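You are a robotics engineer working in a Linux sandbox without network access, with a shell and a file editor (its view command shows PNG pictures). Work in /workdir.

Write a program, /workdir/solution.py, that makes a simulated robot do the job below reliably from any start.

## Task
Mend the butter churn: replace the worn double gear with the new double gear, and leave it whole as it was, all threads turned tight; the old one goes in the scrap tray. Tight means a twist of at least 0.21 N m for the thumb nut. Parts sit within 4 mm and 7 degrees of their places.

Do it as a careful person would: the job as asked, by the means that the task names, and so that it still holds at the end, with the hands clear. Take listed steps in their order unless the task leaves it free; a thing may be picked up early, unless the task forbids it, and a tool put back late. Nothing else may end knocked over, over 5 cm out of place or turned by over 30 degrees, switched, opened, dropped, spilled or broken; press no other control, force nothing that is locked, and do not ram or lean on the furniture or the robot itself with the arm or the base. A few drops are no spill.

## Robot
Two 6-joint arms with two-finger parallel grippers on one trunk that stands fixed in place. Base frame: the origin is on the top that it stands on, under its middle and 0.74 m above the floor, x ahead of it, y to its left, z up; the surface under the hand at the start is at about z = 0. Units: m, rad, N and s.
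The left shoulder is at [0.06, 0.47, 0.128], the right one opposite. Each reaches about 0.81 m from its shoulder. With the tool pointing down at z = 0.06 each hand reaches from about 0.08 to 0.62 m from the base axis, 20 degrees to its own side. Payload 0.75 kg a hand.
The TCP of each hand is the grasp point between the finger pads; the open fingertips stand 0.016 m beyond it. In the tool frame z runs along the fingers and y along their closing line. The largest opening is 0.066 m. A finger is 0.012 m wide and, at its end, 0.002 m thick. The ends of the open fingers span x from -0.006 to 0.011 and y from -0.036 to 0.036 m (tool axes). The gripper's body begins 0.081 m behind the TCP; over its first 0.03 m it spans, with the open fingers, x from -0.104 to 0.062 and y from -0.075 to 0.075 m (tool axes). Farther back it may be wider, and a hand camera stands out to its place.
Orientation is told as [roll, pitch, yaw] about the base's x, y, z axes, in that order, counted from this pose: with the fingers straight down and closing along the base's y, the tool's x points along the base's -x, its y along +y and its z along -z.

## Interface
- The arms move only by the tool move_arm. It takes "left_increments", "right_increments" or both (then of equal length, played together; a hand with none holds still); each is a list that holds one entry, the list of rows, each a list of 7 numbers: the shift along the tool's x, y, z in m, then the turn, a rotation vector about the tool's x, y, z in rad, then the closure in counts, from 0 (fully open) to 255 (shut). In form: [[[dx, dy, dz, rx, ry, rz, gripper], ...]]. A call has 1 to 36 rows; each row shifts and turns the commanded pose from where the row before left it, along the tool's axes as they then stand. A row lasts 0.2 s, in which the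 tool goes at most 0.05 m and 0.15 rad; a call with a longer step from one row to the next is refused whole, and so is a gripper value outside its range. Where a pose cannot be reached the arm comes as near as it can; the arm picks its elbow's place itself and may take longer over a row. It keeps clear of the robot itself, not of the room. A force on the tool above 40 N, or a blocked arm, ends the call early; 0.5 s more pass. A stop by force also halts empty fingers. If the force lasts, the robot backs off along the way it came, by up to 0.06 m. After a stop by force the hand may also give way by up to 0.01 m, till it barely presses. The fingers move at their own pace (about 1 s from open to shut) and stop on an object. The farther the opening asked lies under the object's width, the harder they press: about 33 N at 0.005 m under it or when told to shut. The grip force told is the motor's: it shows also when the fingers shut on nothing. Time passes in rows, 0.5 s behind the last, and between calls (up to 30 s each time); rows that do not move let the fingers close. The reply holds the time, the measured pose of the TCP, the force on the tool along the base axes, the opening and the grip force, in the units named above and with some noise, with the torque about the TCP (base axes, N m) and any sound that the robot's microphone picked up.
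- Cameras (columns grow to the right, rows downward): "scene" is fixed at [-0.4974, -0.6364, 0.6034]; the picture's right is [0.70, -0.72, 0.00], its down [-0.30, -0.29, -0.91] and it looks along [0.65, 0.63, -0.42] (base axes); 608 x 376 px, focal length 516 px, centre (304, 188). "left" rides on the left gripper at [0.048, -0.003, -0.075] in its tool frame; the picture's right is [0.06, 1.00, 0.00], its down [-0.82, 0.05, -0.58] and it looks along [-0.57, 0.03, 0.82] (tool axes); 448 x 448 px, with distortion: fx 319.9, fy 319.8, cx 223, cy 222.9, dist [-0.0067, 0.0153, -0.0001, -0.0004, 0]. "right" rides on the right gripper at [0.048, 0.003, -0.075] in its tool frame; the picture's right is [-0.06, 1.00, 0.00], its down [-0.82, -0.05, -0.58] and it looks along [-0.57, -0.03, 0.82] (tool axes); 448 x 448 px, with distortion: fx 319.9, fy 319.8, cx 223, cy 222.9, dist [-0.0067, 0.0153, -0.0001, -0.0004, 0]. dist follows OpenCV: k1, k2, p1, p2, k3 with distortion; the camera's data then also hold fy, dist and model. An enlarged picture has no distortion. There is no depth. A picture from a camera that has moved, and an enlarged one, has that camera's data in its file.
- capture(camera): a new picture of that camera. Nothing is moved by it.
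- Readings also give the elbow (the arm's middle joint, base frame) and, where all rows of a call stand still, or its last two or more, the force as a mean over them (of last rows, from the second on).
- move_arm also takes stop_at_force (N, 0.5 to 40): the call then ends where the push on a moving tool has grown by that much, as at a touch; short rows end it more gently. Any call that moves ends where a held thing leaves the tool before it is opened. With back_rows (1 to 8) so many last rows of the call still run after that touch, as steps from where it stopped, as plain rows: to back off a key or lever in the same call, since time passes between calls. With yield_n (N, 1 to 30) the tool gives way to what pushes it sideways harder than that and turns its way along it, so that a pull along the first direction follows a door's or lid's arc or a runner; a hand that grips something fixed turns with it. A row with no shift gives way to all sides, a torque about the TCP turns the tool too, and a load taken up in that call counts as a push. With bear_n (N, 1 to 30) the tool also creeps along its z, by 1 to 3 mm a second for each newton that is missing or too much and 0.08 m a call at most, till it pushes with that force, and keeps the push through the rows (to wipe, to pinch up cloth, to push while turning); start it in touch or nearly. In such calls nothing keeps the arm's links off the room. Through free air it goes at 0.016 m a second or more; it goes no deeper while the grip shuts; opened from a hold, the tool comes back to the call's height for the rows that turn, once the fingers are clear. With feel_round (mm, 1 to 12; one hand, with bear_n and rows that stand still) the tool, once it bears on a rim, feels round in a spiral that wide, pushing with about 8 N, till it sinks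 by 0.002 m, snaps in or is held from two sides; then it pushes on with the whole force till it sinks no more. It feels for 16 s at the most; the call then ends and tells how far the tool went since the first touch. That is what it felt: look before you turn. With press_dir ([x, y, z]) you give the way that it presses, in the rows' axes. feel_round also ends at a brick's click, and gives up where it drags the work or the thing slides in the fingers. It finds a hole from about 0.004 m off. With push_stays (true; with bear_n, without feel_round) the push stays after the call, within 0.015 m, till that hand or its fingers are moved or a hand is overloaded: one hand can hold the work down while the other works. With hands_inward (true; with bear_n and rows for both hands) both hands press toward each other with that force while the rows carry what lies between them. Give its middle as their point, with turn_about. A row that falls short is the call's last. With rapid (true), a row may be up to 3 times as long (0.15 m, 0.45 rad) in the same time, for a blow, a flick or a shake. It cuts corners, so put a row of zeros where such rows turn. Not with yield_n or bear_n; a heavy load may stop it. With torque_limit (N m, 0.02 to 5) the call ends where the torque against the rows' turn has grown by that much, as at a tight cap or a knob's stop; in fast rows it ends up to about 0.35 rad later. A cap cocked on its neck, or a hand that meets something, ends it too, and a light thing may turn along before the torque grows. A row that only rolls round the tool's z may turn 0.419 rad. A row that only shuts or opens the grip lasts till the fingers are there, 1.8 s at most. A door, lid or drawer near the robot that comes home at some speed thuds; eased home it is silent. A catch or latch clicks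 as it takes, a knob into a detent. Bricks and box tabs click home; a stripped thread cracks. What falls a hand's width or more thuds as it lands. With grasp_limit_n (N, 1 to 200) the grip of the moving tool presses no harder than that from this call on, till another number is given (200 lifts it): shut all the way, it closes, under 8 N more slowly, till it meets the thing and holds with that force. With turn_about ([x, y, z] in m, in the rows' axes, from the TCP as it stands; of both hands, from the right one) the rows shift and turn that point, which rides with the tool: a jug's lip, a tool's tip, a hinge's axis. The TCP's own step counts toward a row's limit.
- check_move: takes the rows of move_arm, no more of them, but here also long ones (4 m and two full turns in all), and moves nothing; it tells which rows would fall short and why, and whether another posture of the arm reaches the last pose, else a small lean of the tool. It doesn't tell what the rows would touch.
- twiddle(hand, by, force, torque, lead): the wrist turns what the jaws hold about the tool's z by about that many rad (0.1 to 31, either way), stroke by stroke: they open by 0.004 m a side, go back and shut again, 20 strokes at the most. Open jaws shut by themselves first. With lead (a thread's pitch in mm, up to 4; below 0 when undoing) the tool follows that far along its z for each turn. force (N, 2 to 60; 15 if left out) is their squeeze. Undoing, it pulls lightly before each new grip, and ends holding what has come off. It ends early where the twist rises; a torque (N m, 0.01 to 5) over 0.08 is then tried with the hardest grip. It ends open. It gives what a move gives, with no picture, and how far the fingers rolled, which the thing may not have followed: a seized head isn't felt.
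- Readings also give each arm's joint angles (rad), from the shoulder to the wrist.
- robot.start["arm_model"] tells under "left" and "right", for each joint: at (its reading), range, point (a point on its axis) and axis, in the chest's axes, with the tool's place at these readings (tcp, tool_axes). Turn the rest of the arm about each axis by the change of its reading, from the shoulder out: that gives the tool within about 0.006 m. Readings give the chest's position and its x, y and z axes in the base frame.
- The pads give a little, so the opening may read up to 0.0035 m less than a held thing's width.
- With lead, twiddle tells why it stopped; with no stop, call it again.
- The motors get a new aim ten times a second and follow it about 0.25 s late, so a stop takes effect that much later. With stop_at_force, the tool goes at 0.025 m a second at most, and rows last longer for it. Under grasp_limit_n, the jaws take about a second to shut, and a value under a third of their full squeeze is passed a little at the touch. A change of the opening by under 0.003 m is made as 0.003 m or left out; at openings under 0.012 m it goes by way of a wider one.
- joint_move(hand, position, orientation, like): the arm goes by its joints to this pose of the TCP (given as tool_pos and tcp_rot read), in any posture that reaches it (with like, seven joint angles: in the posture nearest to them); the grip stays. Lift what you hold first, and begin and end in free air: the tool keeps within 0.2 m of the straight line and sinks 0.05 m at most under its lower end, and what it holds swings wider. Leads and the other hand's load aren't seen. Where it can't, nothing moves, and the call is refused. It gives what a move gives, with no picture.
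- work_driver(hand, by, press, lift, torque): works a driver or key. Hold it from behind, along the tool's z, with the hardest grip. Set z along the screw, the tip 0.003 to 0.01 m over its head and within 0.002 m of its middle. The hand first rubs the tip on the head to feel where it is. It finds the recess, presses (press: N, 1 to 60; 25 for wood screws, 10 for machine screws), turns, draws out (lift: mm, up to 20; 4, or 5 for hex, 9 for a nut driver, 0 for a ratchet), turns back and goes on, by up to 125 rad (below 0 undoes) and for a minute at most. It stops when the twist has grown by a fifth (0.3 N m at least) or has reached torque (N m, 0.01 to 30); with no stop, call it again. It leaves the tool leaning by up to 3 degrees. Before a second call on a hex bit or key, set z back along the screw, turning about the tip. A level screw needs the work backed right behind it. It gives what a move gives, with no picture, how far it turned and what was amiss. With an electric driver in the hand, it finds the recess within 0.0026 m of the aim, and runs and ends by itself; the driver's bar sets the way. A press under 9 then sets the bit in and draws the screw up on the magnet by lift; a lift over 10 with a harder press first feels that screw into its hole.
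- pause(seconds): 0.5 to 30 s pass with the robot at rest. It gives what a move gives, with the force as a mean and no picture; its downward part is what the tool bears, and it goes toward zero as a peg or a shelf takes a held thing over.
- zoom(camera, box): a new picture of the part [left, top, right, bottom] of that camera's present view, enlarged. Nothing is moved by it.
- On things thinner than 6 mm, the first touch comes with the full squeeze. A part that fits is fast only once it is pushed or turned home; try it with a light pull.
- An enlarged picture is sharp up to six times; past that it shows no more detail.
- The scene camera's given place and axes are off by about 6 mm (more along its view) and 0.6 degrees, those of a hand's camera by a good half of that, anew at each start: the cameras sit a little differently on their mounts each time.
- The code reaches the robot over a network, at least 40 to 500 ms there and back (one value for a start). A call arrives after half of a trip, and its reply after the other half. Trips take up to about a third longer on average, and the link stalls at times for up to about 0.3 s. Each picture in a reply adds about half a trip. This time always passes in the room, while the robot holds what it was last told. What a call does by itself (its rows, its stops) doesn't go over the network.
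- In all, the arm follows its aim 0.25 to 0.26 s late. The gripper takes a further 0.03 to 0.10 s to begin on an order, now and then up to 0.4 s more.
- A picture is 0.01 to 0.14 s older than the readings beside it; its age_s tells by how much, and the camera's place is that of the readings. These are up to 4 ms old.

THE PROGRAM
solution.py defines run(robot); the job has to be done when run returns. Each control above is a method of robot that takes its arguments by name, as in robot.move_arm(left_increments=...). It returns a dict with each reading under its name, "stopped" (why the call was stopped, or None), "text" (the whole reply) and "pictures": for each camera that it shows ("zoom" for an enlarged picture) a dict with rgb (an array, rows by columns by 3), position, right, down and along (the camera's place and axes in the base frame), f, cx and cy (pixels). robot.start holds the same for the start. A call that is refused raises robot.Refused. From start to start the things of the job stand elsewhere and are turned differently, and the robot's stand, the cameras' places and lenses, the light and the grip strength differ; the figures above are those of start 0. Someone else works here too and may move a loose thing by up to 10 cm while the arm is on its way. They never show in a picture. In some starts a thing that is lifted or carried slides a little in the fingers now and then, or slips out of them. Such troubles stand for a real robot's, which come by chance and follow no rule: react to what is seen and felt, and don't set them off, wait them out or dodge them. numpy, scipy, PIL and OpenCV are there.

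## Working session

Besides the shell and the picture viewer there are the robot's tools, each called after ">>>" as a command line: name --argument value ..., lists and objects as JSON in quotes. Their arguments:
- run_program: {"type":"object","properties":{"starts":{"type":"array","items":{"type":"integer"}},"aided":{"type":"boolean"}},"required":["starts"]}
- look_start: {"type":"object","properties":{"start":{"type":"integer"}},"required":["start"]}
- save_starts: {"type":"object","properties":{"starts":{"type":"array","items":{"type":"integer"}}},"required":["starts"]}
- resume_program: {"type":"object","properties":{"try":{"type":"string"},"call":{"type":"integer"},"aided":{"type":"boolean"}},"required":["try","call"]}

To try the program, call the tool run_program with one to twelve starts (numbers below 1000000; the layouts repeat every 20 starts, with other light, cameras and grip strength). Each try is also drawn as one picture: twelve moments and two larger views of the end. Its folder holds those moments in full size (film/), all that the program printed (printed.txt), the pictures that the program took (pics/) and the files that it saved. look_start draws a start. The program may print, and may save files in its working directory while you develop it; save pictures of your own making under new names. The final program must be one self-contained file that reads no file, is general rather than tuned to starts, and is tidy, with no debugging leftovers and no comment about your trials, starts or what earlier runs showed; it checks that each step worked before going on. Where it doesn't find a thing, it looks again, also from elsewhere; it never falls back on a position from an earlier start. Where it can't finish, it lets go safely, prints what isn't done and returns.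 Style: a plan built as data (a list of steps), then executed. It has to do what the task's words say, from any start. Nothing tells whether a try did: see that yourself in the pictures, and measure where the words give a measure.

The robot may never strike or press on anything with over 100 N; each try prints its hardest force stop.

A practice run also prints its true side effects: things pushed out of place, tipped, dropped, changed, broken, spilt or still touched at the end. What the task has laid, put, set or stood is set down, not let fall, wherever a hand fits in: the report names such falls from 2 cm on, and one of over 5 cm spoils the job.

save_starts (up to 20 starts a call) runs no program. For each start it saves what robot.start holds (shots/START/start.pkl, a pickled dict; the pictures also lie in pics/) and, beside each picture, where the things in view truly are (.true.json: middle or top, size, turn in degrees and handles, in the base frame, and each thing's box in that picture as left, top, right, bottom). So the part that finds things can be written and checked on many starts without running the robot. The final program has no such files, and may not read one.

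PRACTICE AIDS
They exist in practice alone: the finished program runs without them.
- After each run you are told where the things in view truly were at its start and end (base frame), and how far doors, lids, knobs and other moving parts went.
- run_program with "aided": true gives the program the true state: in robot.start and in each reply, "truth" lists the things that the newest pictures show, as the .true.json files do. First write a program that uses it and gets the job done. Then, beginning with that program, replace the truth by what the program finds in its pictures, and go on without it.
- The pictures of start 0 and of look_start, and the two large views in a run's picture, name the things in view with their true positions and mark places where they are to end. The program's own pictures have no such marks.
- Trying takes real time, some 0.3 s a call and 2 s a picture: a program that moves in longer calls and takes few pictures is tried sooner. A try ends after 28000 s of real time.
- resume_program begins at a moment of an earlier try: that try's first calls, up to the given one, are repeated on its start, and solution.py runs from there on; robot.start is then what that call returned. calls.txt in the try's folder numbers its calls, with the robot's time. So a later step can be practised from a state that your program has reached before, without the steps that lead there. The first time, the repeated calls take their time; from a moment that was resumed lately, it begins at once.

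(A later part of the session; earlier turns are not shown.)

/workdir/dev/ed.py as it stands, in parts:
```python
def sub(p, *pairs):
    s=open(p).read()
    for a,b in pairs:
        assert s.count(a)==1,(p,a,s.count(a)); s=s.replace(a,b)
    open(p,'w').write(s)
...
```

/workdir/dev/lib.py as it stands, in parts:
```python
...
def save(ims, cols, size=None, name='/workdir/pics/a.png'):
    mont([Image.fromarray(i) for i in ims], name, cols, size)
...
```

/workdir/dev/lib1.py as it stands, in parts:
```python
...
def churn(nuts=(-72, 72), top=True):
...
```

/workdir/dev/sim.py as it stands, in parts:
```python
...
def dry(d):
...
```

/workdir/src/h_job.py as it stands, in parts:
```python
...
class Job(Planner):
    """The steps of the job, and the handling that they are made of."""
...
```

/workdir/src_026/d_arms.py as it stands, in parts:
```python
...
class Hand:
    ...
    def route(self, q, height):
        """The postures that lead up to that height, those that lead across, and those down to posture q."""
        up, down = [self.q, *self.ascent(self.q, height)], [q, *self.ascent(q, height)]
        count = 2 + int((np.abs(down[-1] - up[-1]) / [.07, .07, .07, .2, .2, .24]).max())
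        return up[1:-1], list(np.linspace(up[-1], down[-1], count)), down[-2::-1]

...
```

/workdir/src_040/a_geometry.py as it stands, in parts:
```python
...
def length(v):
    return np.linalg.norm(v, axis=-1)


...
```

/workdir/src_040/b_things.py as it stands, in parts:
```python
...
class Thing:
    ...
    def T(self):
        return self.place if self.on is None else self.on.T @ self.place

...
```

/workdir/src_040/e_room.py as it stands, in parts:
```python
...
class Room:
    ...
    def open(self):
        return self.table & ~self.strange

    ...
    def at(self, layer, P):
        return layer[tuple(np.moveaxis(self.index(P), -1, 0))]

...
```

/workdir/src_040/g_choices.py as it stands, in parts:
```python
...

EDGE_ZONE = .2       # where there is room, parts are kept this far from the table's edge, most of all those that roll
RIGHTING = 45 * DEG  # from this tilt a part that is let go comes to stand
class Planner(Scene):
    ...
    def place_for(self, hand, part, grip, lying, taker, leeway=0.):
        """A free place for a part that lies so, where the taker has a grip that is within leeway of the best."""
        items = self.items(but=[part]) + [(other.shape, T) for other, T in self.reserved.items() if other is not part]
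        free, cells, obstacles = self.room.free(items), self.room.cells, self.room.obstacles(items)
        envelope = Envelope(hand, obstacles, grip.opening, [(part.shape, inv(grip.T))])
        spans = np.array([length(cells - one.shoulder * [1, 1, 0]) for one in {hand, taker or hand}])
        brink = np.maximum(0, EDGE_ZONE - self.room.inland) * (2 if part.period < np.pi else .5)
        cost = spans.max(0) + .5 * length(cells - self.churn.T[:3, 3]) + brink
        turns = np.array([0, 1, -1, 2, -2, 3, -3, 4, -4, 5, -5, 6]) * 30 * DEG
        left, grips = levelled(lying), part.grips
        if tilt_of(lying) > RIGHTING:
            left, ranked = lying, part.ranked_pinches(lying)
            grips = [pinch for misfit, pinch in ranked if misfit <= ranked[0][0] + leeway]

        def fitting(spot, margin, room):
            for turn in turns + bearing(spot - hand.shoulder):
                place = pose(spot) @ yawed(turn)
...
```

```bash
cd /workdir && cat src/d_arms.py src/e_room.py
```

```text
# ---------------------------------------------------------------- arms

FRICTION = np.array([2.2, 6.5, 6.5, 3, 3, 2.5]) * 1e-3   # how far each joint trails its command, rad
MAX_OPENING = 66 * MM
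JOINT_MARGIN = .06
LEAN_BACK = -.78   # the shoulder's limit, which keeps the elbow out of the unseen space behind it


class Chain:
    """The kinematics of one arm, from the model that the robot gives."""

    def __init__(self, start, side):
        model = start['arm_model'][side]
        chest = pose(start['chest position'], np.array(start['chest axes']).T)
        self.joints = [k for k, axis in enumerate(model['axis']) if np.any(axis)]
        self.tool = chest @ pose(model['tcp'], Rotation.from_matrix(np.array(model['tool_axes']).T).as_matrix())
        axes = unit(np.array(model['axis'])[self.joints] @ chest[:3, :3].T)
        self.senses = np.r_[np.ones(5), np.sign(axes[5] @ self.tool[:3, 2])]   # both wrists count clockwise
        self.axes = axes * self.senses[:, None]
        self.rest = np.array(model['at'])[self.joints] * self.senses
        self.low, self.high = np.array(model['range'])[self.joints].T
        self.points = apply(chest, np.array(model['point'])[self.joints])
        self.span = length(np.diff(self.points[[1, 2, 4]], axis=0)).sum()   # from shoulder to wrist

    def limited(self, q):
        return np.clip(q, self.low + JOINT_MARGIN, self.high - JOINT_MARGIN)

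    def links(self, q):
        """The pose of the tool, and a point and the axis of each joint."""
        T, points, axes = np.eye(4), [], []
        for point, axis, angle in zip(self.points, self.axes, q - self.rest):
            points.append(apply(T, point))
            axes.append(T[:3, :3] @ axis)
            R = spin(axis * angle)
            T = T @ pose(point - R @ point, R)
        return T @ self.tool, np.array(points), np.array(axes)

    def forward(self, q):
        return self.links(q)[0]

    def solve(self, goal, q):
        """The joint angles near q that reach goal, or None."""
        q = np.array(q, float)
        for _ in range(20):
            T, points, axes = self.links(q)
            miss = gap(goal, T)
            if np.abs(miss).max() < 2e-5:
                return q
            J = np.c_[np.cross(axes, T[:3, 3] - points), axes].T
            step = np.linalg.solve(J.T @ J + 1e-5 * np.eye(6), J.T @ miss)
            q += step * min(1, .5 / np.abs(step).max())
        return None


class Hand:
    """One arm with its gripper and camera.

    q are the joint angles as the motors tell them, aim is where they are commanded to, and sag is the part
    of the difference that friction doesn't explain. bias holds what the pictures show to be wrong with the
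    readings: six joint offsets, then a shift and a turn of fingers and camera, which ride together.
    hold is the width of what the hand carries.
    """

    def __init__(self, robot, side):
        self.robot, self.side = robot, side
        self.chain = Chain(robot.start, side)
        self.shoulder = self.chain.points[1]
        self.bias = np.zeros(12)
        self.q = self.chain.rest
        self.note(robot.start)
        self.aim, self.sag = self.q.copy(), np.zeros(6)
        self.closure, self.hold = 0, 0.
        self.mount = inv(self.T) @ View(robot.start['pictures'][side]).T
        self.balance = np.ones(3, np.float32)

    def call(self, control, **arguments):
        try:
            return getattr(self.robot, control)(**arguments)
        except self.robot.Refused as refusal:
            self.forget_aim()
            raise Failed(f'{control} was refused: {refusal}') from refusal

    # -- where it is

    def note(self, reply):
        self.reply = reply
        R = Rotation.from_euler('xyz', self.reading('tcp_rot')).as_matrix() @ FINGERS_DOWN
        told = self.reading('joint angles')[self.chain.joints] * self.chain.senses
        q = self.chain.solve(pose(self.reading('tool_pos'), R), told)
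        self.q = told if q is None else q
        self.opening = float(self.reading('gripper_width'))

    def reading(self, name):
        return np.array(self.reply[f'{self.side}_{name}'])

    @property
    def seating(self):
        return pose(self.bias[6:9], spin(self.bias[9:]))

    def forward(self, q):
        return self.chain.forward(q + self.bias[:6]) @ self.seating

    @property
    def T(self):
        return self.forward(self.q)

    def look(self):
        """A new picture, which knows the state of the hand that it was taken with."""
        view = View(self.call('capture', camera=self.side)['pictures'][self.side])
        view.hand, view.q, view.opening = self, self.q, self.opening
        return self.place(view)

    def place(self, view):
        """Brings a picture up to date with what has been learnt about the hand."""
        T = self.forward(view.q)
        view.T, view.balance = T @ self.mount, self.balance
        view.fingers = [(shape, T @ place) for shape, place in fingers_at(view.opening)]
        return view

    def find_balance(self, views):
        """Learns the camera's colour cast from the table, the largest plain patch in its pictures."""
        colours = [view.rgb[max(view.patches, key=np.sum)] for view in views if view.patches]
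        if colours:
            colour = np.median(np.vstack(colours), 0)
            self.balance = (colour.mean() / colour).astype(np.float32)

    def find_mount(self, views):
        """Learns where the camera sits from the outlines of the fingers in its pictures.

        A fit that turns the camera on its mount is doubted, for it may have taken an inner edge for the outline.
        """
        shifts, fits = np.array(list(product((-12, -6, 0, 6, 12), (-8, -4, 0, 4, 8), (-9, -3, 3, 9)))) * MM, []
        for view in views:
            T = self.forward(view.q)
            for shift in shifts:
                fit = match(view, fingers_at(view.opening), T, (), (5 * MM, .45 * DEG), (8, 6, 4, 2, 1, .7),
                            FINGER_TIP * UP, T @ pose(shift))
                fits.append((fit.score - .1 * length(gap(fit.T, T)[3:]) / DEG, inv(fit.T) @ view.T))
            merit, mount = max(fits, key=lambda pair: pair[0])
            if merit > .88:
                break
        if merit < .75:
            raise Failed(f'the {self.side} camera does not show its fingers')
        self.mount = mount

    # -- where it can go

    def solve(self, goal, q):
        q = self.chain.solve(goal @ inv(self.seating), q + self.bias[:6])
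        return None if q is None else q - self.bias[:6]

    def posture(self, goal):
        """The joint readings that put the tool at goal, elbow up, or None where it is out of reach."""
        chain = self.chain
        there, here = goal[:2, 3] - self.shoulder[:2], chain.tool[:2, 3] - self.shoulder[:2]
        q = chain.rest.copy()
        q[0] += wrapped(bearing(there) - bearing(here)) * np.sign(chain.axes[0, 2])
        q[5] += yaw_of(inv(chain.forward(q)) @ goal)
        q = self.solve(goal, q)
        if q is None:
            return None
        q = wrapped(q)
        return q if q[1] > LEAN_BACK and np.array_equal(q, chain.limited(q)) else None

    def line(self, goal, q=None):
        """Postures along the straight line from q, or from the present posture, to goal."""
        q = self.q if q is None else q
        T = self.forward(q)
        d = gap(goal, T)
        n = 1 + int(max(length(d[:3]) / 0.02, length(d[3:]) / 0.3))
        path = []
        for k in range(1, n + 1):
            q = self.solve(nudged(T, d * k / n, T[:3, 3]), q)
            if q is None:
                raise Failed(f'the {self.side} hand does not reach')
            path.append(q)
        return path

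    def ascent(self, q, height):
        """Postures from q straight up to that height.

        The hand is drawn in toward the shoulder where the arm is too short, and tips where the wrist bends no further.
        """
        T, path = self.forward(q), []
        wrist = self.chain.links(q + self.bias[:6])[1][4] - self.shoulder
        out = wrist * [1, 1, 0]
        for rise in np.arange(height - T[2, 3], 0, -.025)[::-1]:
            reach = np.sqrt(max(.975 * self.chain.span, length(wrist)) ** 2 - (wrist[2] + rise) ** 2)
            q = self.solve(pose(rise * UP - unit(out) * max(0, length(out) - reach)) @ T, q)
            if q is None:
                break
            path.append(self.chain.limited(q))
        return path

    def hanging(self, distance, angle, height):
        """The posture that reads as having the fingers straight down at that distance and bearing from the shoulder."""
        ahead = pose(np.r_[self.shoulder[:2] + [distance, 0], height], FINGERS_DOWN)
        q = self.chain.solve(ahead, self.chain.rest * [0, 1, 1, 0, 1, 0])
        return np.r_[q[0] + angle * np.sign(self.chain.axes[0, 2]), q[1:]]

    def straightened(self, q, height):
        """The posture near q, at that height, in which the fingers point straight down."""
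        out = self.forward(q)[:2, 3] - self.shoulder[:2]
        return np.r_[q[0], self.hanging(np.clip(length(out), .2, .38), 0, height)[1:5], q[5]]

    def routes(self, q, height):
        """Ways to posture q, each as the postures that lead up to that height, across and down again.

        The wrist rolls on the way across, after it or before it, or a leaning tool is straightened for the way.
        """
        up, down = [self.q, *self.ascent(self.q, height)], [q, *self.ascent(q, height)]
        a, b = up[-1], down[-1]
        for stations in ([a, b], [a, np.r_[b[:5], a[5]], b], [a, np.r_[a[:5], b[5]], b],
                         [a, self.straightened(a, height), self.straightened(b, height), b]):
            across = [np.linspace(p, r, 2 + int((np.abs(r - p) / [.07, .07, .07, .2, .2, .24]).max()))[1:]
                      for p, r in zip(stations, stations[1:])]
            yield up[1:-1], [a, *np.vstack(across)], down[-2::-1]

    def vantages(self, point, distance, turn=0., lean=0.):
        """Postures in which the camera looks at a point, first as asked and then ever more otherwise.

        The hand is turned by turn, and the camera drawn back toward the shoulder by lean.
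        """
        ways = product(np.arange(-.12, .5, .03), np.array([0, 40, -40, 80, -80, 130, -130]) * DEG, (0, .05, .1))
        for back, extra, off in sorted(ways, key=lambda way: abs(way[0] - lean) + .15 * abs(way[1]) + 3 * way[2]):
            R = spin((bearing(point - self.shoulder) + turn + extra) * UP) @ FINGERS_DOWN
            sight = unit(R @ self.mount[:3, :3] @ [0, -.25, 1])
            eye = point - (distance + off) * sight + back * unit((self.shoulder - point) * [1, 1, 0])
            axis = np.cross(sight, unit(point - eye))
            aimed = spin(unit(axis) * np.arcsin(length(axis))) @ R
            q = self.posture(pose(eye - aimed @ self.mount[:3, 3], aimed))
            if q is not None:
                yield q

    # -- moving

    def send(self, rows, **how):
        """Plays rows and tells whether all of them ran."""
        for k in range(0, len(rows), 36):
            self.note(self.call('move_arm', **{f'{self.side}_increments': [rows[k:k + 36]]}, **how))
            text = self.reply['text']
            if self.hold and ('left the tool' in text or self.opening < self.hold / 2):
                self.hold = 0.
                self.forget_aim()
                raise Failed(f'the part slipped out of the {self.side} hand')
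            if self.reply['stopped'] or 'out of reach' in text or 'short by' in text:
                self.forget_aim()
                return False
        return True

    def forget_aim(self):
        self.aim, self.sag = self.q.copy(), np.zeros(6)

    def follow(self, path, step=0.035, touching=False, **how):
        """Goes through postures, leading each joint by its friction. Tells whether the move ran to its end."""
        rows, start, q = [], self.q, self.q
        lead = self.aim - self.q - self.sag
        command = self.chain.forward(self.aim)
        for goal in path:
            d = gap(self.chain.forward(goal), self.chain.forward(q))
            n = 1 + int(max(length(d[:3]) / step, length(d[3:]) / .125, np.abs(goal - q)[[0, 5]].max() / .2))
            for between in np.linspace(q, goal, n + 1)[1:]:
                lead = np.clip(lead + 6 * (goal - q) / n, -FRICTION, FRICTION)
                following = self.chain.forward(between + self.sag + lead)
                rows += self.rows(inv(command) @ following)
                command = following
            q = goal
        self.aim = q + self.sag + lead
        done = self.send(rows + [self.still()], **how)
        if done and not touching:
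            trail = self.aim - self.q
            slid = (np.abs(lead) >= FRICTION) & (np.abs(self.q - start) > 2e-3)
            self.sag = np.where(slid, trail - lead, np.clip(self.sag, trail - FRICTION, trail + FRICTION))
        return done

    def rows(self, move):
        turn = rotvec(move[:3, :3])
        n = 1 + int(max(length(move[:3, 3]) / .049, length(turn) / .148))
        return [[*map(float, move[:3, 3] @ spin(turn * k / n) / n), *map(float, turn / n), self.closure]
                for k in range(n)]

    def still(self):
        return [0, 0, 0, 0, 0, 0, self.closure]

    def go(self, goal, **how):
        return self.follow(self.line(goal), **how)

    def settle(self, goal, tolerance):
        """Edges toward goal till the tool is within tolerance of it sideways."""
        for _ in range(4):
            miss = gap(goal, self.T)
            if length(miss[:3] * [1, 1, .65]) < tolerance:
                return
            self.go(goal, step=.005)

    def set_opening(self, opening):
        self.closure, self.hold = int(np.clip(round(255 * (1 - opening / MAX_OPENING)), 0, 255)), 0.

    def grip(self, opening, **how):
        self.set_opening(opening)
        self.send([self.still()], **how)

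    def wiggle(self, radius, angle):
        """Circles and turns to and fro under a light push, as one does with a part that sticks."""
        phases = np.linspace(0, 4 * np.pi, 25)
        size = np.minimum(1, np.minimum(phases, phases[::-1]) / 2)
        poses = [pose(s * radius * np.array([np.cos(a), np.sin(a), 0]), spin(s * angle * np.sin(a / 2) * UP))
                 for a, s in zip(phases, size)]
        self.send([row for A, B in zip(poses, poses[1:]) for row in self.rows(inv(A) @ B)], bear_n=3)
        self.forget_aim()

    def roll(self, angle, rise=0., rate=.41):
        """Rows that turn the tool about its own axis, clockwise from above where the angle is positive."""
        n = 1 + int(abs(angle) / rate)
        self.aim[5] += angle
        self.aim = self.chain.solve(backed(self.chain.forward(self.aim), rise), self.aim)
        return [[0, 0, -rise / n, 0, 0, angle / n, self.closure]] * n

    def twist(self, torque, pitch):
        """Screws on with the hardest grip, and tells whether the twist rose to that torque. Ends open."""
        self.note(self.call('twiddle', hand=self.side, by=3, force=30, torque=torque, lead=pitch / MM))
        self.forget_aim()
        return 'rose to the torque' in self.reply['text']


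class Calibration:
    """Works out the bias of both hands from sightings of one thing that stands level on the table."""

    SPREAD = np.tile(np.r_[np.array([2.5, 1.5, 1.5, 3.5, 3.5, 2]) * DEG, [.5 * MM] * 3, [.25 * DEG] * 3], 2)
    NOISE = np.diag(np.r_[[.4 * MM] * 3, [.2 * DEG] * 3] ** 2)

    def __init__(self, hands, pivot):
        self.hands, self.pivot = hands, pivot
        self.sightings = []

    def add(self, view, found):
        """Takes in a sighting and returns the pose that it now gives."""
        spread = np.linalg.inv(found.weight + np.eye(6)) + self.NOISE
        seen = inv(view.hand.forward(view.q)) @ found.T
        self.sightings.append((view.hand, view.q, seen, np.linalg.inv(spread)))
        trust = np.ones(len(self.sightings))
        for _ in range(5):
            level = levelled(view.hand.forward(view.q) @ seen)
            rows = [(*self.linearised(*sighting[:3], level), sighting[3]) for sighting in self.sightings]
            H = np.diag(np.r_[self.SPREAD ** -2, 1, 1, 1])
            g = np.r_[np.concatenate([hand.bias for hand in self.hands]) / self.SPREAD ** 2, 0, 0, 0]
            for share, (A, miss, W) in zip(trust, rows):
                H, g = H + share * A.T @ W @ A, g + share * A.T @ W @ miss
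            change = -np.linalg.solve(H, g)
            trust = np.array([1 / (1 + (miss + A @ change) @ W @ (miss + A @ change) / 12) for A, miss, W in rows])
            for hand, part in zip(self.hands, np.split(change[:24], 2)):
                hand.bias = hand.bias + part
        return view.hand.forward(view.q) @ seen

    def linearised(self, hand, q, seen, level):
        """How far a sighting is off the level pose, and how that changes with the biases and with that pose."""
        tool, points, axes = hand.chain.links(q + hand.bias[:6])
        T = hand.forward(q) @ seen
        centre, frame = apply(T, self.pivot), tool[:3, :3].T
        A = np.zeros((6, 27))
        first = 12 * self.hands.index(hand)
        A[:, first:first + 12] = np.vstack([np.c_[np.cross(axes, centre - points), axes], np.c_[frame, 0 * frame],
                                            np.c_[np.cross(frame, centre - tool[:3, 3]), frame]]).T
        A[[0, 1, 5], [24, 25, 26]] = -1
        return A, gap(T, level, self.pivot)


# ---------------------------------------------------------------- the room

CELL = 10 * MM
TALLEST = 0.28   # what stands on the table unrecognised is taken to be as high as the leaflet,
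STEEPEST = 2.8   # and to rise from its front edge as steeply
ROOMY = 25 * MM  # more clearance than this is of no further use


class Room:
    """A map of the table: where it has been seen to be bare, and where something else stands."""

    CORNER, SIZE = np.array([-.3, -.8, 0]), np.array([100, 160, 1])

    def __init__(self, hands):
        self.cells = self.CORNER + CELL * np.moveaxis(np.indices(self.SIZE), 0, -1)[:, :, 0]
        self.body = [(TRUNK, pose()), *((ARM_BASE, pose(hand.shoulder * [1, 1, 0])) for hand in hands)]
        self.bare = np.zeros(self.SIZE[:2], bool)
        self.table, self.strange = self.bare.copy(), self.bare.copy()

    @property
    def open(self):
        return self.table & ~self.strange

    @property
    def inland(self):
        """How far each cell is from the table's edge."""
        return CELL * ndimage.distance_transform_edt(np.pad(self.table, 1))[1:-1, 1:-1]

    def index(self, P):
        """The row and column of the cell under each point."""
        return np.clip(((P - self.CORNER) / CELL).round().astype(int), 0, self.SIZE - 1)[..., :2]

    def at(self, layer, P):
        return layer[tuple(np.moveaxis(self.index(P), -1, 0))]

    def footprint(self, outlines, margin):
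        mask = np.zeros(self.SIZE[:2], np.uint8)
        for P in outlines:
            fill(mask, self.index(P)[:, ::-1])
        return widened(mask > 0, margin)

    def chart(self, views, items):
        """Maps the table from pictures of it; items are the things on it that have been recognised."""
        self.bare[:] = False
        for view in views:
            pixels = view.project(self.cells.reshape(-1, 3))
            shown = view.shows(pixels) & (length(self.cells.reshape(-1, 3) - view.eye) < 1.5 * view.eye[2])
            u, v = pixels[shown].round().astype(int).T
            self.bare.reshape(-1)[shown] |= view.bare[v, u]
        labels, _ = ndimage.label(self.bare)
        self.bare = labels == 1 + np.bincount(labels[labels > 0] - 1, minlength=1).argmax()
        self.table = self.footprint([self.cells[self.bare]], 0)
        feet = [apply(T, shape.corners[shape.corners[:, 2] < .05]) for shape, T in items + self.body]
        self.bare |= self.footprint(feet, 3 * CELL) & self.table
        labels, _ = ndimage.label(ndimage.binary_opening(self.table & ~self.bare, np.ones((3, 3))))
        large = (labels > 0) & (np.bincount(labels.flat)[labels] * CELL ** 2 > .02)
        self.strange = ~widened(~widened(large, .08), .08)

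    def obstacles(self, items):
        """Points on all that a hand could run into."""
        rise = ndimage.maximum_filter1d(STEEPEST * CELL * np.cumsum(self.strange, axis=0), 9, axis=1)
        top = np.minimum(rise, TALLEST) * self.strange
        foot = ndimage.minimum_filter(top, 3)
        walls = [self.cells[self.strange & (foot < z + .01) & (z < top + .01)] + z * UP
                 for z in np.arange(0, TALLEST + .01, .02)]
        return cKDTree(np.vstack([*walls, *(apply(T, shape.dots) for shape, T in items + self.body)]))

    def free(self, items):
        """How far each cell is from anything that isn't bare table."""
        feet = [apply(T, shape.corners[shape.corners[:, 2] < .06]) for shape, T in items + self.body]
        return CELL * ndimage.distance_transform_edt(self.bare & ~self.strange & ~self.footprint(feet, 0))


def widened(mask, margin):
    return CELL * ndimage.distance_transform_edt(~mask) <= margin if mask.any() else mask


class Envelope:
    """Tells how far a hand, with what it holds, stays from the obstacles."""

    def __init__(self, hand, obstacles, opening, load=()):
        self.hand, self.obstacles = hand, obstacles
        fingers = [apply(T, np.vstack([shape.dots, shape.corners])) for shape, T in fingers_at(opening)]
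        self.dots = np.vstack(fingers + [apply(T, shape.dots) for shape, T in load])

    def of_balls(self, P, radius=0.):
        return min(ROOMY, self.obstacles.query(P, distance_upper_bound=ROOMY + radius)[0].min() - radius)

    def of_body(self, T):
        near = self.obstacles.data[self.obstacles.query_ball_point(apply(T, GRIPPER.middle), GRIPPER.radius + ROOMY)]
        over_table = apply(T, GRIPPER.corners)[:, 2].min() - 5 * MM
        return min(GRIPPER.distances(apply(inv(T), near)).min(initial=1) - 5 * MM, 2 * over_table)

    def of_tool(self, T):
        return min(self.of_body(T), self.of_balls(apply(T, self.dots)))

    def of_arm(self, q):
        """The clearance of the hand and of the links that lead to it."""
        _, joints, _ = self.hand.chain.links(q + self.hand.bias[:6])
        links = np.vstack([np.linspace(joints[a], joints[b], 10) for a, b in ((1, 2), (2, 4), (4, 5))])
        links = links[length(links - self.hand.shoulder) > .15]
        return min(self.of_tool(self.hand.forward(q)), self.of_balls(links, .04))
```

```bash
cd /workdir && cp -r src src_041 && for d in runs/0[2-4]*; do n=$(ls $d/state_* 2>/dev/null | wc -l); s=${d##*start}; echo "$((s%20)) $d $n"; done | sort -n | awk '{printf "%s:%s(%s)  ", $1,$2,$3} END{print ""}' | sed 's/runs\///g' | fold -w 200; cat dev/dev.py | head -120
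```

```text
0:020_start40(2)  0:024_start60(10)  0:039_start120(19)  1:020_start41(2)  1:021_start41(6)  1:040_start121(19)  2:020_start42(2)  2:033_start102(6)  2:040_start122(19)  3:020_start43(2)  3:021_start4
3(9)  3:022_start43(12)  3:023_start43(2)  3:033_start103(16)  3:040_start123(19)  4:020_start44(2)  4:039_start124(19)  5:024_start65(6)  5:025_start85(19)  5:039_start125(19)  6:020_start46(2)  6:03
3_start106(13)  6:041_start126(12)  7:020_start47(2)  7:034_start107(19)  7:041_start127(18)  8:024_start68(6)  8:026_start88(8)  8:027_start88(0)  8:028_start88(0)  8:034_start108(19)  8:035_start108
(0)  8:036_start108(0)  8:041_start128(10)  9:020_start49(2)  9:041_start129(6)  10:020_start50(2)  10:029_start90(7)  10:030_start90(0)  10:031_start90(0)  10:040_start130(19)  11:020_start51(2)  11:
024_start71(5)  11:025_start71(19)  11:040_start131(19)  12:025_start72(10)  12:029_start92(7)  13:025_start73(6)  13:032_start93(14)  14:026_start94(9)  14:038_start114(73)  15:037_start115(19)  16:0
32_start96(11)  16:037_start116(19)  17:033_start97(4)  17:039_start137(3)  17:040_start137(19)  18:033_start98(16)  18:038_start118(43)  19:033_start99(14)  


# ================================================================ DEV
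import pickle, time, os, sys, traceback
from copy import copy
from PIL import Image
np.set_printoptions(precision=2, suppress=True, linewidth=200)
LOG, MOVES, DEV = [], [], dict(step='', job=None)
def dump(): pickle.dump(LOG, open('log.pkl', 'wb')); pickle.dump(MOVES, open('moves.pkl', 'wb'))
def notes(r): return [l for l in r['text'].split('\n') if not l.startswith(('left_', 'right_', 'chest', 'clock', 'truth')) and 'joints allow' not in l]
def truth(r, name): return [x for x in r.get('truth', []) if x['name'] == name]
def mmdeg(d): return np.r_[d[:3] * 1e3, np.degrees(d[3:])]
def caller(k=2):
    f = sys._getframe(k); names = []
    while f and len(names) < 3 and f.f_code.co_name not in ('carry_out', 'run2'):
        if not f.f_code.co_name.startswith(('_', '<')) and f.f_code.co_name not in ('follow',): names.append(f.f_code.co_name)
        f = f.f_back
    return '<'.join(names)
_send = Hand.send
def _logged(self, rows, **how):
    e = dict(side=self.side, q0=self.q.copy(), aim=self.aim.copy(), sag=self.sag.copy(), rows=np.array(rows), how=how, bias=self.bias.copy(), who=caller(), step=DEV['step'])
    try: ok = _send(self, rows, **how)
    except Failed:
        print('    LOST #%d' % self.robot._n, self.T[:3, 3] * 1e3, self.opening, notes(self.reply)); raise
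    r = self.reply
    e.update(q=self.q.copy(), ok=ok, t=r['clock'], F=self.reading('contact_force'), M=self.reading('moment'), w=self.opening); MOVES.append(e)
    miss = mmdeg(gap(self.T, DEV.pop('goal'))) if 'goal' in DEV else ''
    n = ' | '.join(x[:110] for x in notes(r) if not x.startswith('stops so far')).replace('the force on the tool changed by as much as was asked; the commanded pose now lie', 'F')
    print('    %s #%d t%.0f %s p' % (self.side[0], self.robot._n, r['clock'], e['who']), self.T[:3, 3] * 1e3, 'r%.2f' % self.q[5], 'miss', miss, 'F', e['F'], 'Mz %.2f w%.1f' % (e['M'][2], self.opening * 1e3), n)
    return ok
Hand.send = _logged
_twist = Hand.twist
def _tw(self, *a):
    g = self.reading('grip_force'); ok = _twist(self, *a); print('    TWIST', a[0], ok, 'grip', g, notes(self.reply), 'yaws', [x['yaw'] for n in ('thumb nut', 'gear bridge') for x in truth(self.reply, n)]); return ok
Hand.twist = _tw
_follow = Hand.follow
def _f(self, path, *a, **k):
    DEV['goal'] = self.forward(path[-1]); return _follow(self, path, *a, **k)
Hand.follow = _f
def state(job):
    nm = lambda on: None if on is None else getattr(on, 'name', None) or on.side
    return dict(v=2, hands=[{k: copy(getattr(h, k)) for k in ('bias', 'mount', 'balance', 'aim', 'sag', 'closure', 'q', 'opening', 'hold')} for h in job.hands],
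                extra={n: (t.missing, (t.grip.T, t.grip.width, t.grip.proper) if isinstance(t, Part) else None) for n, t in job.things.items()},
                things={n: (nm(t.on), copy(t.place)) for n, t in job.things.items()}, room={k: getattr(job.room, k).copy() for k in ('bare', 'table', 'strange')}, busy=nm(job.busy), reserved={p.name: T.copy() for p, T in job.reserved.items()})
def restore(job, s, pose_too=False):
    if 'v' not in s:
        s['v'] = 1
        for k in ('bias', 'aim', 'sag', 'q'): s['hands'][0][k][5] *= -1
    if s['v'] == 1:
        s['v'] = 2; sh = pose([.6e-3, 0, 0])
        for d in s['hands']: d['mount'] = sh @ d['mount']; d['bias'][6] -= .6e-3
        for n, (on, place) in s['things'].items():
            if on in ('left', 'right'): s['things'][n] = (on, sh @ place)
    for n, (missing, g) in s.get('extra', {}).items():
        job.things[n].missing = missing
        if g: job.things[n].grip = Grip(*g)
    by = lambda n: None if n is None else job.things.get(n) or job.hands[n == 'right']
    for h, d in zip(job.hands, s['hands']):
        for k, v in d.items():
            if pose_too or k not in ('q', 'opening'): setattr(h, k, copy(v))
    for n, (on, place) in s['things'].items():
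        job.things[n].on, job.things[n].place = by(on), copy(place)
    for k, v in s.get('room', {}).items(): setattr(job.room, k, v.copy())
    job.busy = by(s['busy']); job.reserved = {by(n): T for n, T in s.get('reserved', {}).items()}
_call = Hand.call
def _c(self, control, **a):
    r = _call(self, control, **a)
    if control == 'capture': DEV['truth'] = r.get('truth', [])
    return r
Hand.call = _c
_look = Hand.look
def _l(self):
    v = _look(self); v.no = len(LOG); s = state(DEV['job']); s.pop('room')
    LOG.append(dict(tag=DEV['step'], who=caller(), side=self.side, rgb=v.rgb, T=v.T, focal=v.focal, centre=v.centre, lens=v.lens, fingers=[T for _, T in v.fingers], q=v.q, state=s, fits=[], call=self.robot._n, truth=DEV.get('truth')))
    return v
Hand.look = _l
_see = Scene.see
def _s(self, view, thing):
    before = thing.T.copy(); DEV['fits'] = []; ok = _see(self, view, thing)
    if DEV.get('quiet'): return ok
    print('  see[%d]' % view.no, thing.name, ok, ' '.join('%.2f/%d' % (m.score, m.count) for m in DEV['fits']), 'change', mmdeg(gap(thing.T, before, PLATE.middle if thing is self.churn else (0, 0, 0))),
          *(('place', mmdeg(gap(thing.place, getattr(thing, 'seat', np.eye(4))))) if thing.on is self.churn else ('tilt %.1f z %.1f' % (tilt_of(thing.T) / DEG, thing.T[2, 3] * 1e3),)))
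    LOG[view.no]['fits'].append((thing.name, thing.T.copy(), ok)); return ok
Scene.see = _s
_match, _search = match, search
def match(*a, **k):
    m = _match(*a, **k)
    if not DEV.get('in'): DEV.setdefault('fits', []).append(m)
    return m
def search(*a, **k):
    DEV['in'] = True; m = _search(*a, **k); DEV['in'] = False; DEV.setdefault('fits', []).append(m); return m
_rec = Scene.recognise
_recc = Scene.recognise_churn
Scene.recognise_churn = lambda self, view, spot, yaws: _r(self, view, self.churn, spot, yaws)
def _r(self, view, thing, spot, yaws=None):
    if thing is self.churn and yaws is None: return _rec(self, view, thing, spot)
    DEV['fits'] = []; res = _rec(self, view, thing, spot) if yaws is None else _recc(self, view, spot, yaws)
    f = res if yaws is not None else max(res or DEV['fits'], key=lambda m: m.evidence)
    if DEV.get('quiet'): return res
    print('  recognise[%d]' % view.no, thing.name, spot * 1e3, ' '.join('%.2f/%d' % (m.score, m.count) for m in DEV['fits']), f.T[:3, 3] * 1e3, 'yaw %.1f tilt %.1f' % (yaw_of(f.T) / DEG, tilt_of(f.T) / DEG), len(res) if yaws is None else '')
    LOG[view.no]['fits'].append((thing.name, f.T.copy(), f.score > KNOWN)); return res
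Scene.recognise = _r
def draw(view, items, others=(), scale=1):
    im = cv2.resize(view.rgb, None, fx=scale, fy=scale, interpolation=cv2.INTER_CUBIC)
    for k, it in enumerate(items):
        P, _ = view.edges([it], [x for j, x in enumerate(items) if j != k] + list(others), 3.0)
        for u, v in (view.project(P) + .5) * scale - .5:
            cv2.circle(im, (int(round(u * 16)), int(round(v * 16))), 8, [(0, 255, 0), (0, 255, 255), (255, 0, 255), (0, 0, 255), (255, 255, 0)][k % 5], -1, cv2.LINE_AA, 4)
    return im
_Job_init = Job.__init__
def _ji(self, robot):
    _Job_init(self, robot); DEV['job'] = self
    if RESUME:
        restore(self, pickle.load(open(RESUME, 'rb')))
Job.__init__ = _ji
_carry = carry_out
def carry_out(job, *step):
    DEV['step'] = ' '.join(step); t = time.time(); c = time.process_time(); n = job.hands[0].robot._n
    pickle.dump(state(job), open('state_%04d.pkl' % n, 'wb'))
    print('==', DEV['step'], 'from call', n)
```

```bash
cd /workdir && cat > dev/t28.py <<'E'
"""dry runs: how far from the edge the parts are parked"""
exec(open('/workdir/dev/sim.py').read().split("if __name__=='__main__'")[0])
_park=Job.park
def park(self,hand,part,taker=None):
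    _park(self,hand,part,taker)
    PK.append('%s %.0f/%.0f'%(part.name.split()[0][:5]+part.name.split()[-1][0]*(' ' in part.name),self.room.at(self.room.inland,part.middle)*100,min(length((part.middle-h.shoulder)[:2]) for h in self.hands)*100))
Job.park=park
PK=[]
def one(d):
    import io,contextlib
    PK.clear(); b=io.StringIO()
    with contextlib.redirect_stdout(b): im=dry(d)
    t=b.getvalue()
    print(d[-12:],'FAIL '+t.split('FAIL')[1].strip() if 'FAIL' in t else 'ok', re.findall(r'\[\d+, \d+\]',t),re.findall(r'\[route[^\]]*\]',t),' '.join(PK),flush=True)
    return im
import re
if __name__=='__main__':
    from multiprocessing import Pool
    ims=Pool(2).map(one,sys.argv[1:],1)
    save([i[40:460,100:720] for i in ims],4,465,'/workdir/pics/b.png')
E
R="runs/039_start120 runs/040_start121 runs/040_start122 runs/040_start123 runs/039_start124 runs/039_start125 runs/041_start126 runs/041_start127 runs/041_start128 runs/041_start129 runs/040_start130 runs/040_start131"
time OMP_NUM_THREADS=1 python3 dev/t28.py $R
```

```text
040_start121 ok ['[262, 77]'] [] cap 21/27 crank 12/20 colla 15/21 firstn 13/30 seconn 21/46 bridg 19/20 crankg 5/20 worng 28/48
039_start120 ok ['[261, 77]'] [] cap 32/32 crank 8/20 colla 30/36 firstn 34/38 seconn 28/40 bridg 23/20 crankg 7/20 worng 31/49
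040_start122 ok ['[274, 80]'] [] cap 23/23 crank 13/20 colla 19/23 firstn 21/28 seconn 16/20 bridg 19/20 crankg 16/29 worng 20/45 newg 20/44
040_start123 ok ['[262, 77]'] [] cap 27/35 crank 5/25 colla 30/38 firstn 20/38 seconn 26/40 bridg 18/21 crankg 6/20 worng 20/47
039_start124 ok ['[262, 77]'] [] cap 29/33 crank 27/37 colla 24/40 firstn 33/40 seconn 27/45 bridg 24/20 crankg 5/23 worng 23/44
039_start125 ok ['[262, 77]'] ['[route 6<14 at [254.  20. 195.]', '[route 6<14 at [254.  20. 195.]'] cap 4/20 crank 17/40 colla 27/43 firstn 23/42 seconn 14/20 bridg 21/47 crankg 33/48 worng 12/39
041_start126 ok ['[272, 80]'] [] cap 20/24 crank 15/20 colla 12/20 firstn 14/30 seconn 20/44 bridg 16/20 crankg 6/20 worng 25/48 newg 25/48
041_start127 ok ['[272, 80]'] [] cap 18/20 crank 12/20 colla 21/46 firstn 27/48 seconn 9/26 bridg 20/20 crankg 9/20 worng 33/50 newg 33/50
041_start128 ok ['[256, 74]'] [] cap 21/21 crank 15/20 colla 26/26 firstn 20/20 seconn 20/21 bridg 20/20 crankg 26/26
041_start129 ok ['[264, 77]'] [] cap 20/39 crank 6/20 colla 27/42 firstn 31/42 seconn 20/44 bridg 19/22 crankg 10/20 worng 25/48
040_start130 ok ['[261, 77]'] [] cap 20/37 crank 11/31 colla 26/39 firstn 31/43 seconn 20/42 bridg 5/21 crankg 18/21 worng 20/46
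040_start131 ok ['[256, 74]'] [] cap 20/22 crank 20/28 colla 20/23 firstn 21/20 seconn 25/27 bridg 17/20 crankg 14/21
real	2m39.350s
user	5m7.752s
sys	0m0.672s
```

View /workdir/pics/b.png

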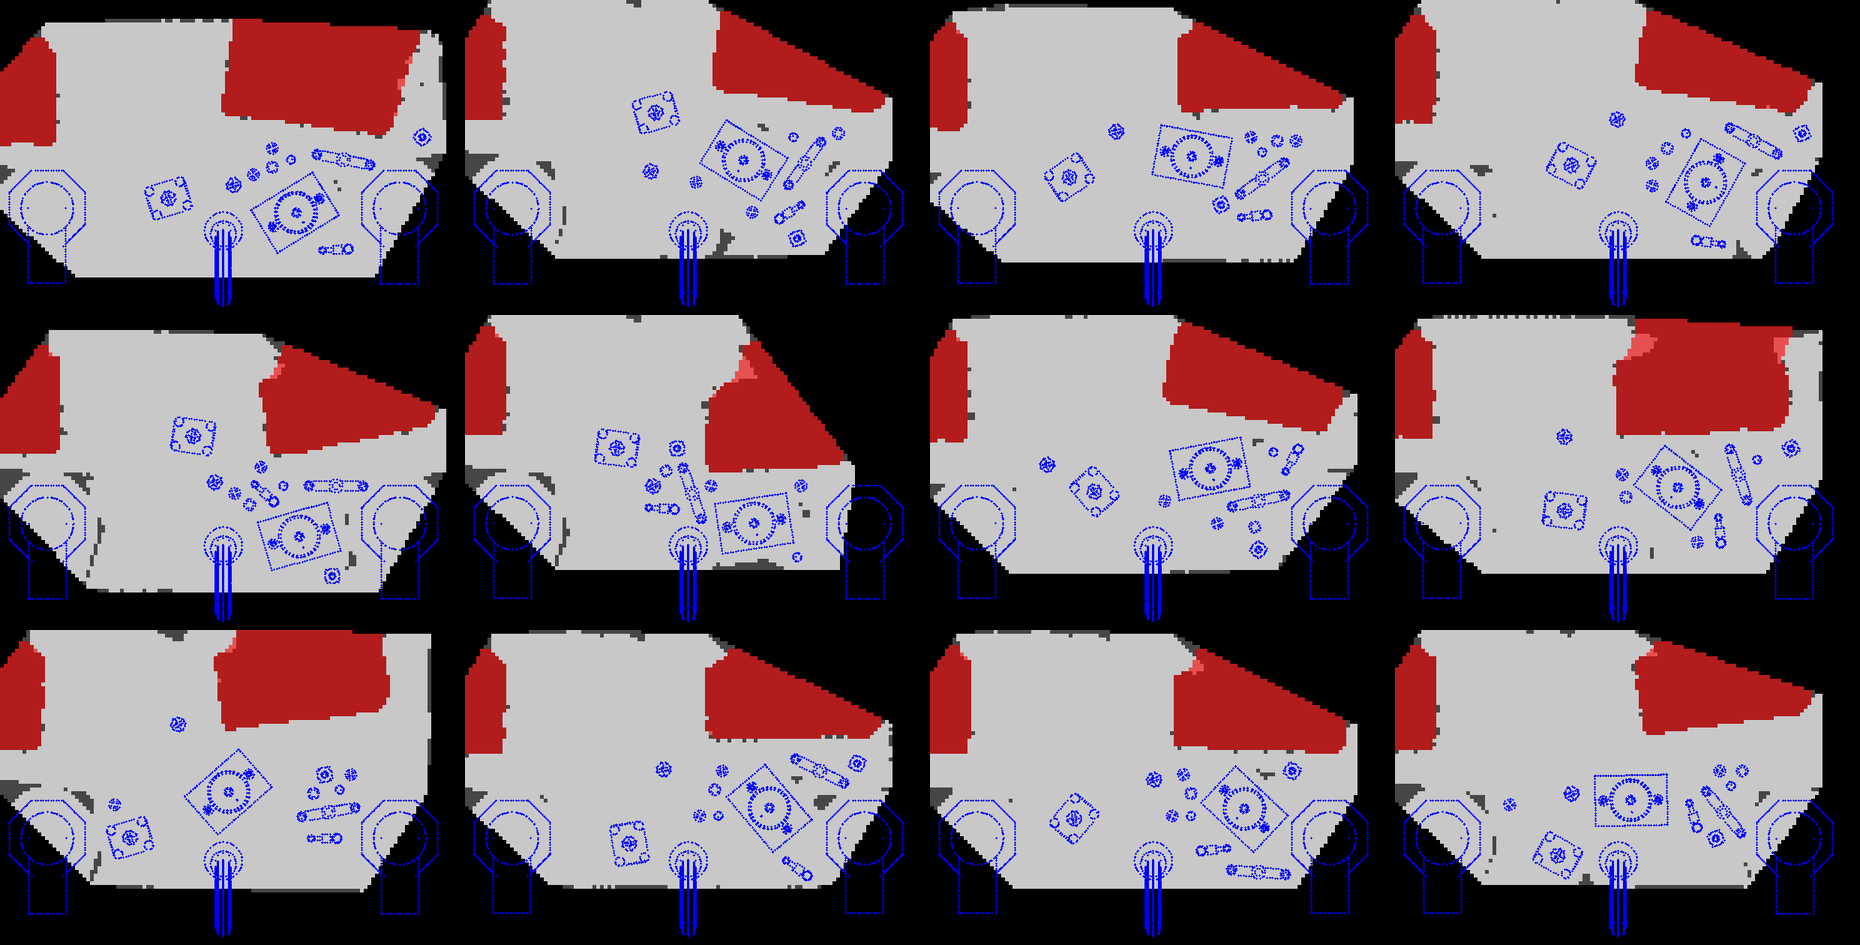

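```bash
cd /workdir && cat dev/ed.py && python3 - <<'E'
exec(open('dev/ed.py').read())
sub('src/g_choices.py',
("""        brink = np.maximum(0, EDGE_ZONE - self.room.inland) * (2 if part.period < np.pi else .5)
        cost = spans.max(0) + .5 * length(cells - self.churn.T[:3, 3]) + brink
""","""        brink = np.maximum(0, EDGE_ZONE - self.room.inland)
        cost = spans.max(0) + .5 * length(cells - self.churn.T[:3, 3]) + 3 * brink
"""),
("are kept this far from the table's edge, most of all those that roll","are kept this far from the table's edge"))
E
sed -n 1,12p dev/v.py
R="runs/039_start120 runs/040_start121 runs/040_start122 runs/040_start123 runs/039_start124 runs/039_start125 runs/041_start126 runs/041_start127 runs/041_start128 runs/041_start129 runs/040_start130 runs/040_start131"
time OMP_NUM_THREADS=1 python3 dev/t28.py $R
```

```text
def sub(p, *pairs):
    s=open(p).read()
    for a,b in pairs:
        assert s.count(a)==1,(p,a,s.count(a)); s=s.replace(a,b)
    open(p,'w').write(s)
def cut(p, start, end, new):
    s=open(p).read(); a=s.index(start); b=s.index(end,a) if end else len(s)
    open(p,'w').write(s[:a]+new+s[b:])
"""usage: v.py rundir cols size idx... : montage of logged views with fits drawn (idx may be a:b)"""
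exec(open('/workdir/dev/lib.py').read())
def loadrun(d):
    class FakeRobot:
        class Refused(Exception): pass
        _n = 0
    r = FakeRobot(); r.start = pickle.load(open(d + '/start.pkl', 'rb'))
    return Job(r), pickle.load(open(d + '/log.pkl', 'rb'))
def getview(job, L, k):
    e = L[k]; restore(job, e['state'], True); v = logview(e); v.hand = job.hands[e['side'] == 'right']; v.q = v.hand.q; v.opening = v.hand.opening; v.balance = v.hand.balance; v.no = 0
    if not LOG: LOG.append(dict(fits=[]))
    return v
040_start121 ok ['[262, 77]'] [] cap 18/21 crank 15/20 colla 20/44 firstn 14/20 seconn 13/26 bridg 20/21 crankg 24/47 worng 33/51
039_start120 ok ['[261, 77]'] [] cap 32/32 crank 31/36 colla 28/40 firstn 34/43 seconn 31/46 bridg 23/20 crankg 9/20 worng 23/43
040_start122 ok ['[274, 80]'] [] cap 20/24 crank 20/22 colla 17/27 firstn 16/20 seconn 16/21 bridg 20/21 crankg 15/33 worng 20/45 newg 20/44
040_start123 ok ['[262, 77]'] [] cap 27/35 crank 29/38 colla 22/38 firstn 28/40 seconn 20/42 bridg 20/23 crankg 26/45 worng 20/46
039_start124 ok ['[262, 77]'] [] cap 29/33 crank 27/37 colla 24/40 firstn 33/40 seconn 27/45 bridg 24/20 crankg 33/45 worng 23/44
039_start125 ok ['[310, 89]'] [] cap 19/42 crank 3/20 colla 15/39 firstn 23/42 seconn 14/20 bridg 23/48 cap 21/22 crankg 19/42 colla 21/20 worng 14/39 colla 20/48 cap 20/48
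041_start126 ok ['[272, 80]'] [] cap 17/22 crank 15/25 colla 15/31 firstn 20/44 seconn 30/49 bridg 16/20 crankg 13/20 worng 25/48 newg 25/48
041_start128 ok ['[256, 74]'] [] cap 20/21 crank 26/26 colla 20/29 firstn 21/21 seconn 25/32 bridg 20/20 crankg 20/24
041_start127 ok ['[272, 80]'] [] cap 18/20 crank 12/20 colla 21/46 firstn 27/48 seconn 20/44 bridg 20/20 crankg 32/48 worng 25/42 newg 25/43
041_start129 ok ['[264, 77]'] [] cap 20/39 crank 30/42 colla 23/44 firstn 31/47 seconn 20/47 bridg 20/23 crankg 26/48 worng 32/52
040_start130 ok ['[261, 77]'] [] cap 29/40 crank 20/45 colla 32/45 firstn 31/50 seconn 8/24 bridg 20/37 crankg 18/21 worng 29/52
040_start131 ok ['[256, 74]'] [] cap 20/22 crank 21/24 colla 19/26 firstn 21/20 seconn 25/27 bridg 20/23 crankg 31/33
real	2m35.810s
user	4m52.820s
sys	0m0.425s
```

```bash
cd /workdir && R="runs/024_start65 runs/025_start85 runs/020_start40 runs/024_start60 runs/020_start44 runs/029_start92 runs/032_start93 runs/026_start94 runs/037_start115 runs/037_start116 runs/040_start137 runs/033_start98 runs/033_start99 runs/034_start107 runs/033_start106 runs/020_start50"
time OMP_NUM_THREADS=1 python3 dev/t28.py $R
```

```text
/025_start85 ok ['[286, 83]'] ['[route 6<17 at [239.  -4. 245.]'] cap 19/42 crank 15/39 colla 4/20 firstn 27/43 seconn 18/20 bridg 23/47 crankg 33/47 cap 20/20 worng 20/44 cap 20/48
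/020_start40 ok ['[261, 77]'] [] cap 33/31 crank 31/35 colla 27/39 firstn 31/43 seconn 34/44 bridg 25/21 crankg 32/49 worng 23/43
/024_start60 ok ['[261, 77]'] [] cap 32/32 crank 31/36 colla 28/40 firstn 34/43 seconn 32/47 bridg 24/20 crankg 32/49 worng 23/43
/020_start44 ok ['[265, 77]'] [] cap 29/32 crank 26/20 colla 26/36 firstn 31/37 seconn 24/40 bridg 29/20 crankg 33/20 worng 24/47
/024_start65 ok ['[352, 101]'] [] cap 28/44 crank 13/38 colla 19/43 firstn 32/46 seconn 18/40 bridg 22/48 cap 20/20 crankg 27/44 firstn 22/20 seconn 20/25 newg 22/20 worng 20/40 newg 20/40 seconn 22/48 firstn 22/48 cap 20/48
/029_start92 ok ['[250, 74]'] [] cap 30/35 crank 31/39 colla 20/39 firstn 25/41 seconn 29/39 bridg 20/25 crankg 32/45
/032_start93 ok ['[262, 77]'] [] cap 12/20 crank 34/49 colla 16/38 firstn 11/26 seconn 12/33 bridg 30/43 crankg 28/45 worng 30/54
037_start115 ok ['[262, 77]'] [] cap 31/43 crank 25/44 colla 35/45 firstn 11/20 seconn 31/47 bridg 20/21 crankg 12/20 worng 20/44
037_start116 ok ['[262, 77]'] [] cap 20/37 crank 22/42 colla 13/20 firstn 24/47 seconn 28/46 bridg 17/23 crankg 8/22 newg 19/47
040_start137 ok ['[262, 77]'] [] cap 32/33 crank 32/36 colla 27/38 firstn 20/40 seconn 32/41 bridg 16/20 crankg 32/46 newg 19/44
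/033_start98 ok ['[262, 77]'] [] cap 19/20 crank 32/48 colla 24/37 firstn 7/20 seconn 4/20 bridg 30/37 crankg 14/38 newg 28/43
/033_start99 ok ['[250, 74]'] [] cap 19/21 crank 30/37 colla 17/20 firstn 33/42 seconn 25/43 bridg 24/20 crankg 29/43
034_start107 ok ['[272, 80]'] [] cap 21/22 crank 13/20 colla 22/46 firstn 16/20 seconn 27/48 bridg 21/21 crankg 33/51 worng 20/43 newg 20/43
033_start106 ok ['[272, 80]'] [] cap 20/21 crank 18/21 colla 16/31 firstn 13/20 seconn 22/47 bridg 19/20 crankg 30/48 worng 30/48 newg 29/48multiprocessing.pool.RemoteTraceback: 
"""
Traceback (most recent call last):
  File "/workdir/dev/t28.py", line 12, in one
    with contextlib.redirect_stdout(b): im=dry(d)
                                           ~~~^^^
  File "<string>", line 42, in dry
  File "all", line 2010, in fit
  File "all", line 1880, in insert
  File "all", line 1818, in offer
  File "all", line 1791, in fetch
  File "/workdir/dev/t28.py", line 5, in park
    _park(self,hand,part,taker)
    ~~~~~^^^^^^^^^^^^^^^^^^^^^^
  File "all", line 1867, in park
  File "all", line 1845, in let_go
  File "all", line 1522, in find
  File "all", line 1506, in look_closely
  File "all", line 1444, in spots
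  File "all", line 1427, in telltales
AttributeError: 'int' object has no attribute 'fingers'
"""

The above exception was the direct cause of the following exception:

Traceback (most recent call last):
  File "/workdir/dev/t28.py", line 19, in <module>
    ims=Pool(2).map(one,sys.argv[1:],1)
AttributeError: 'int' object has no attribute 'fingers'

real	4m7.909s
user	8m5.436s
sys	0m0.852s
```

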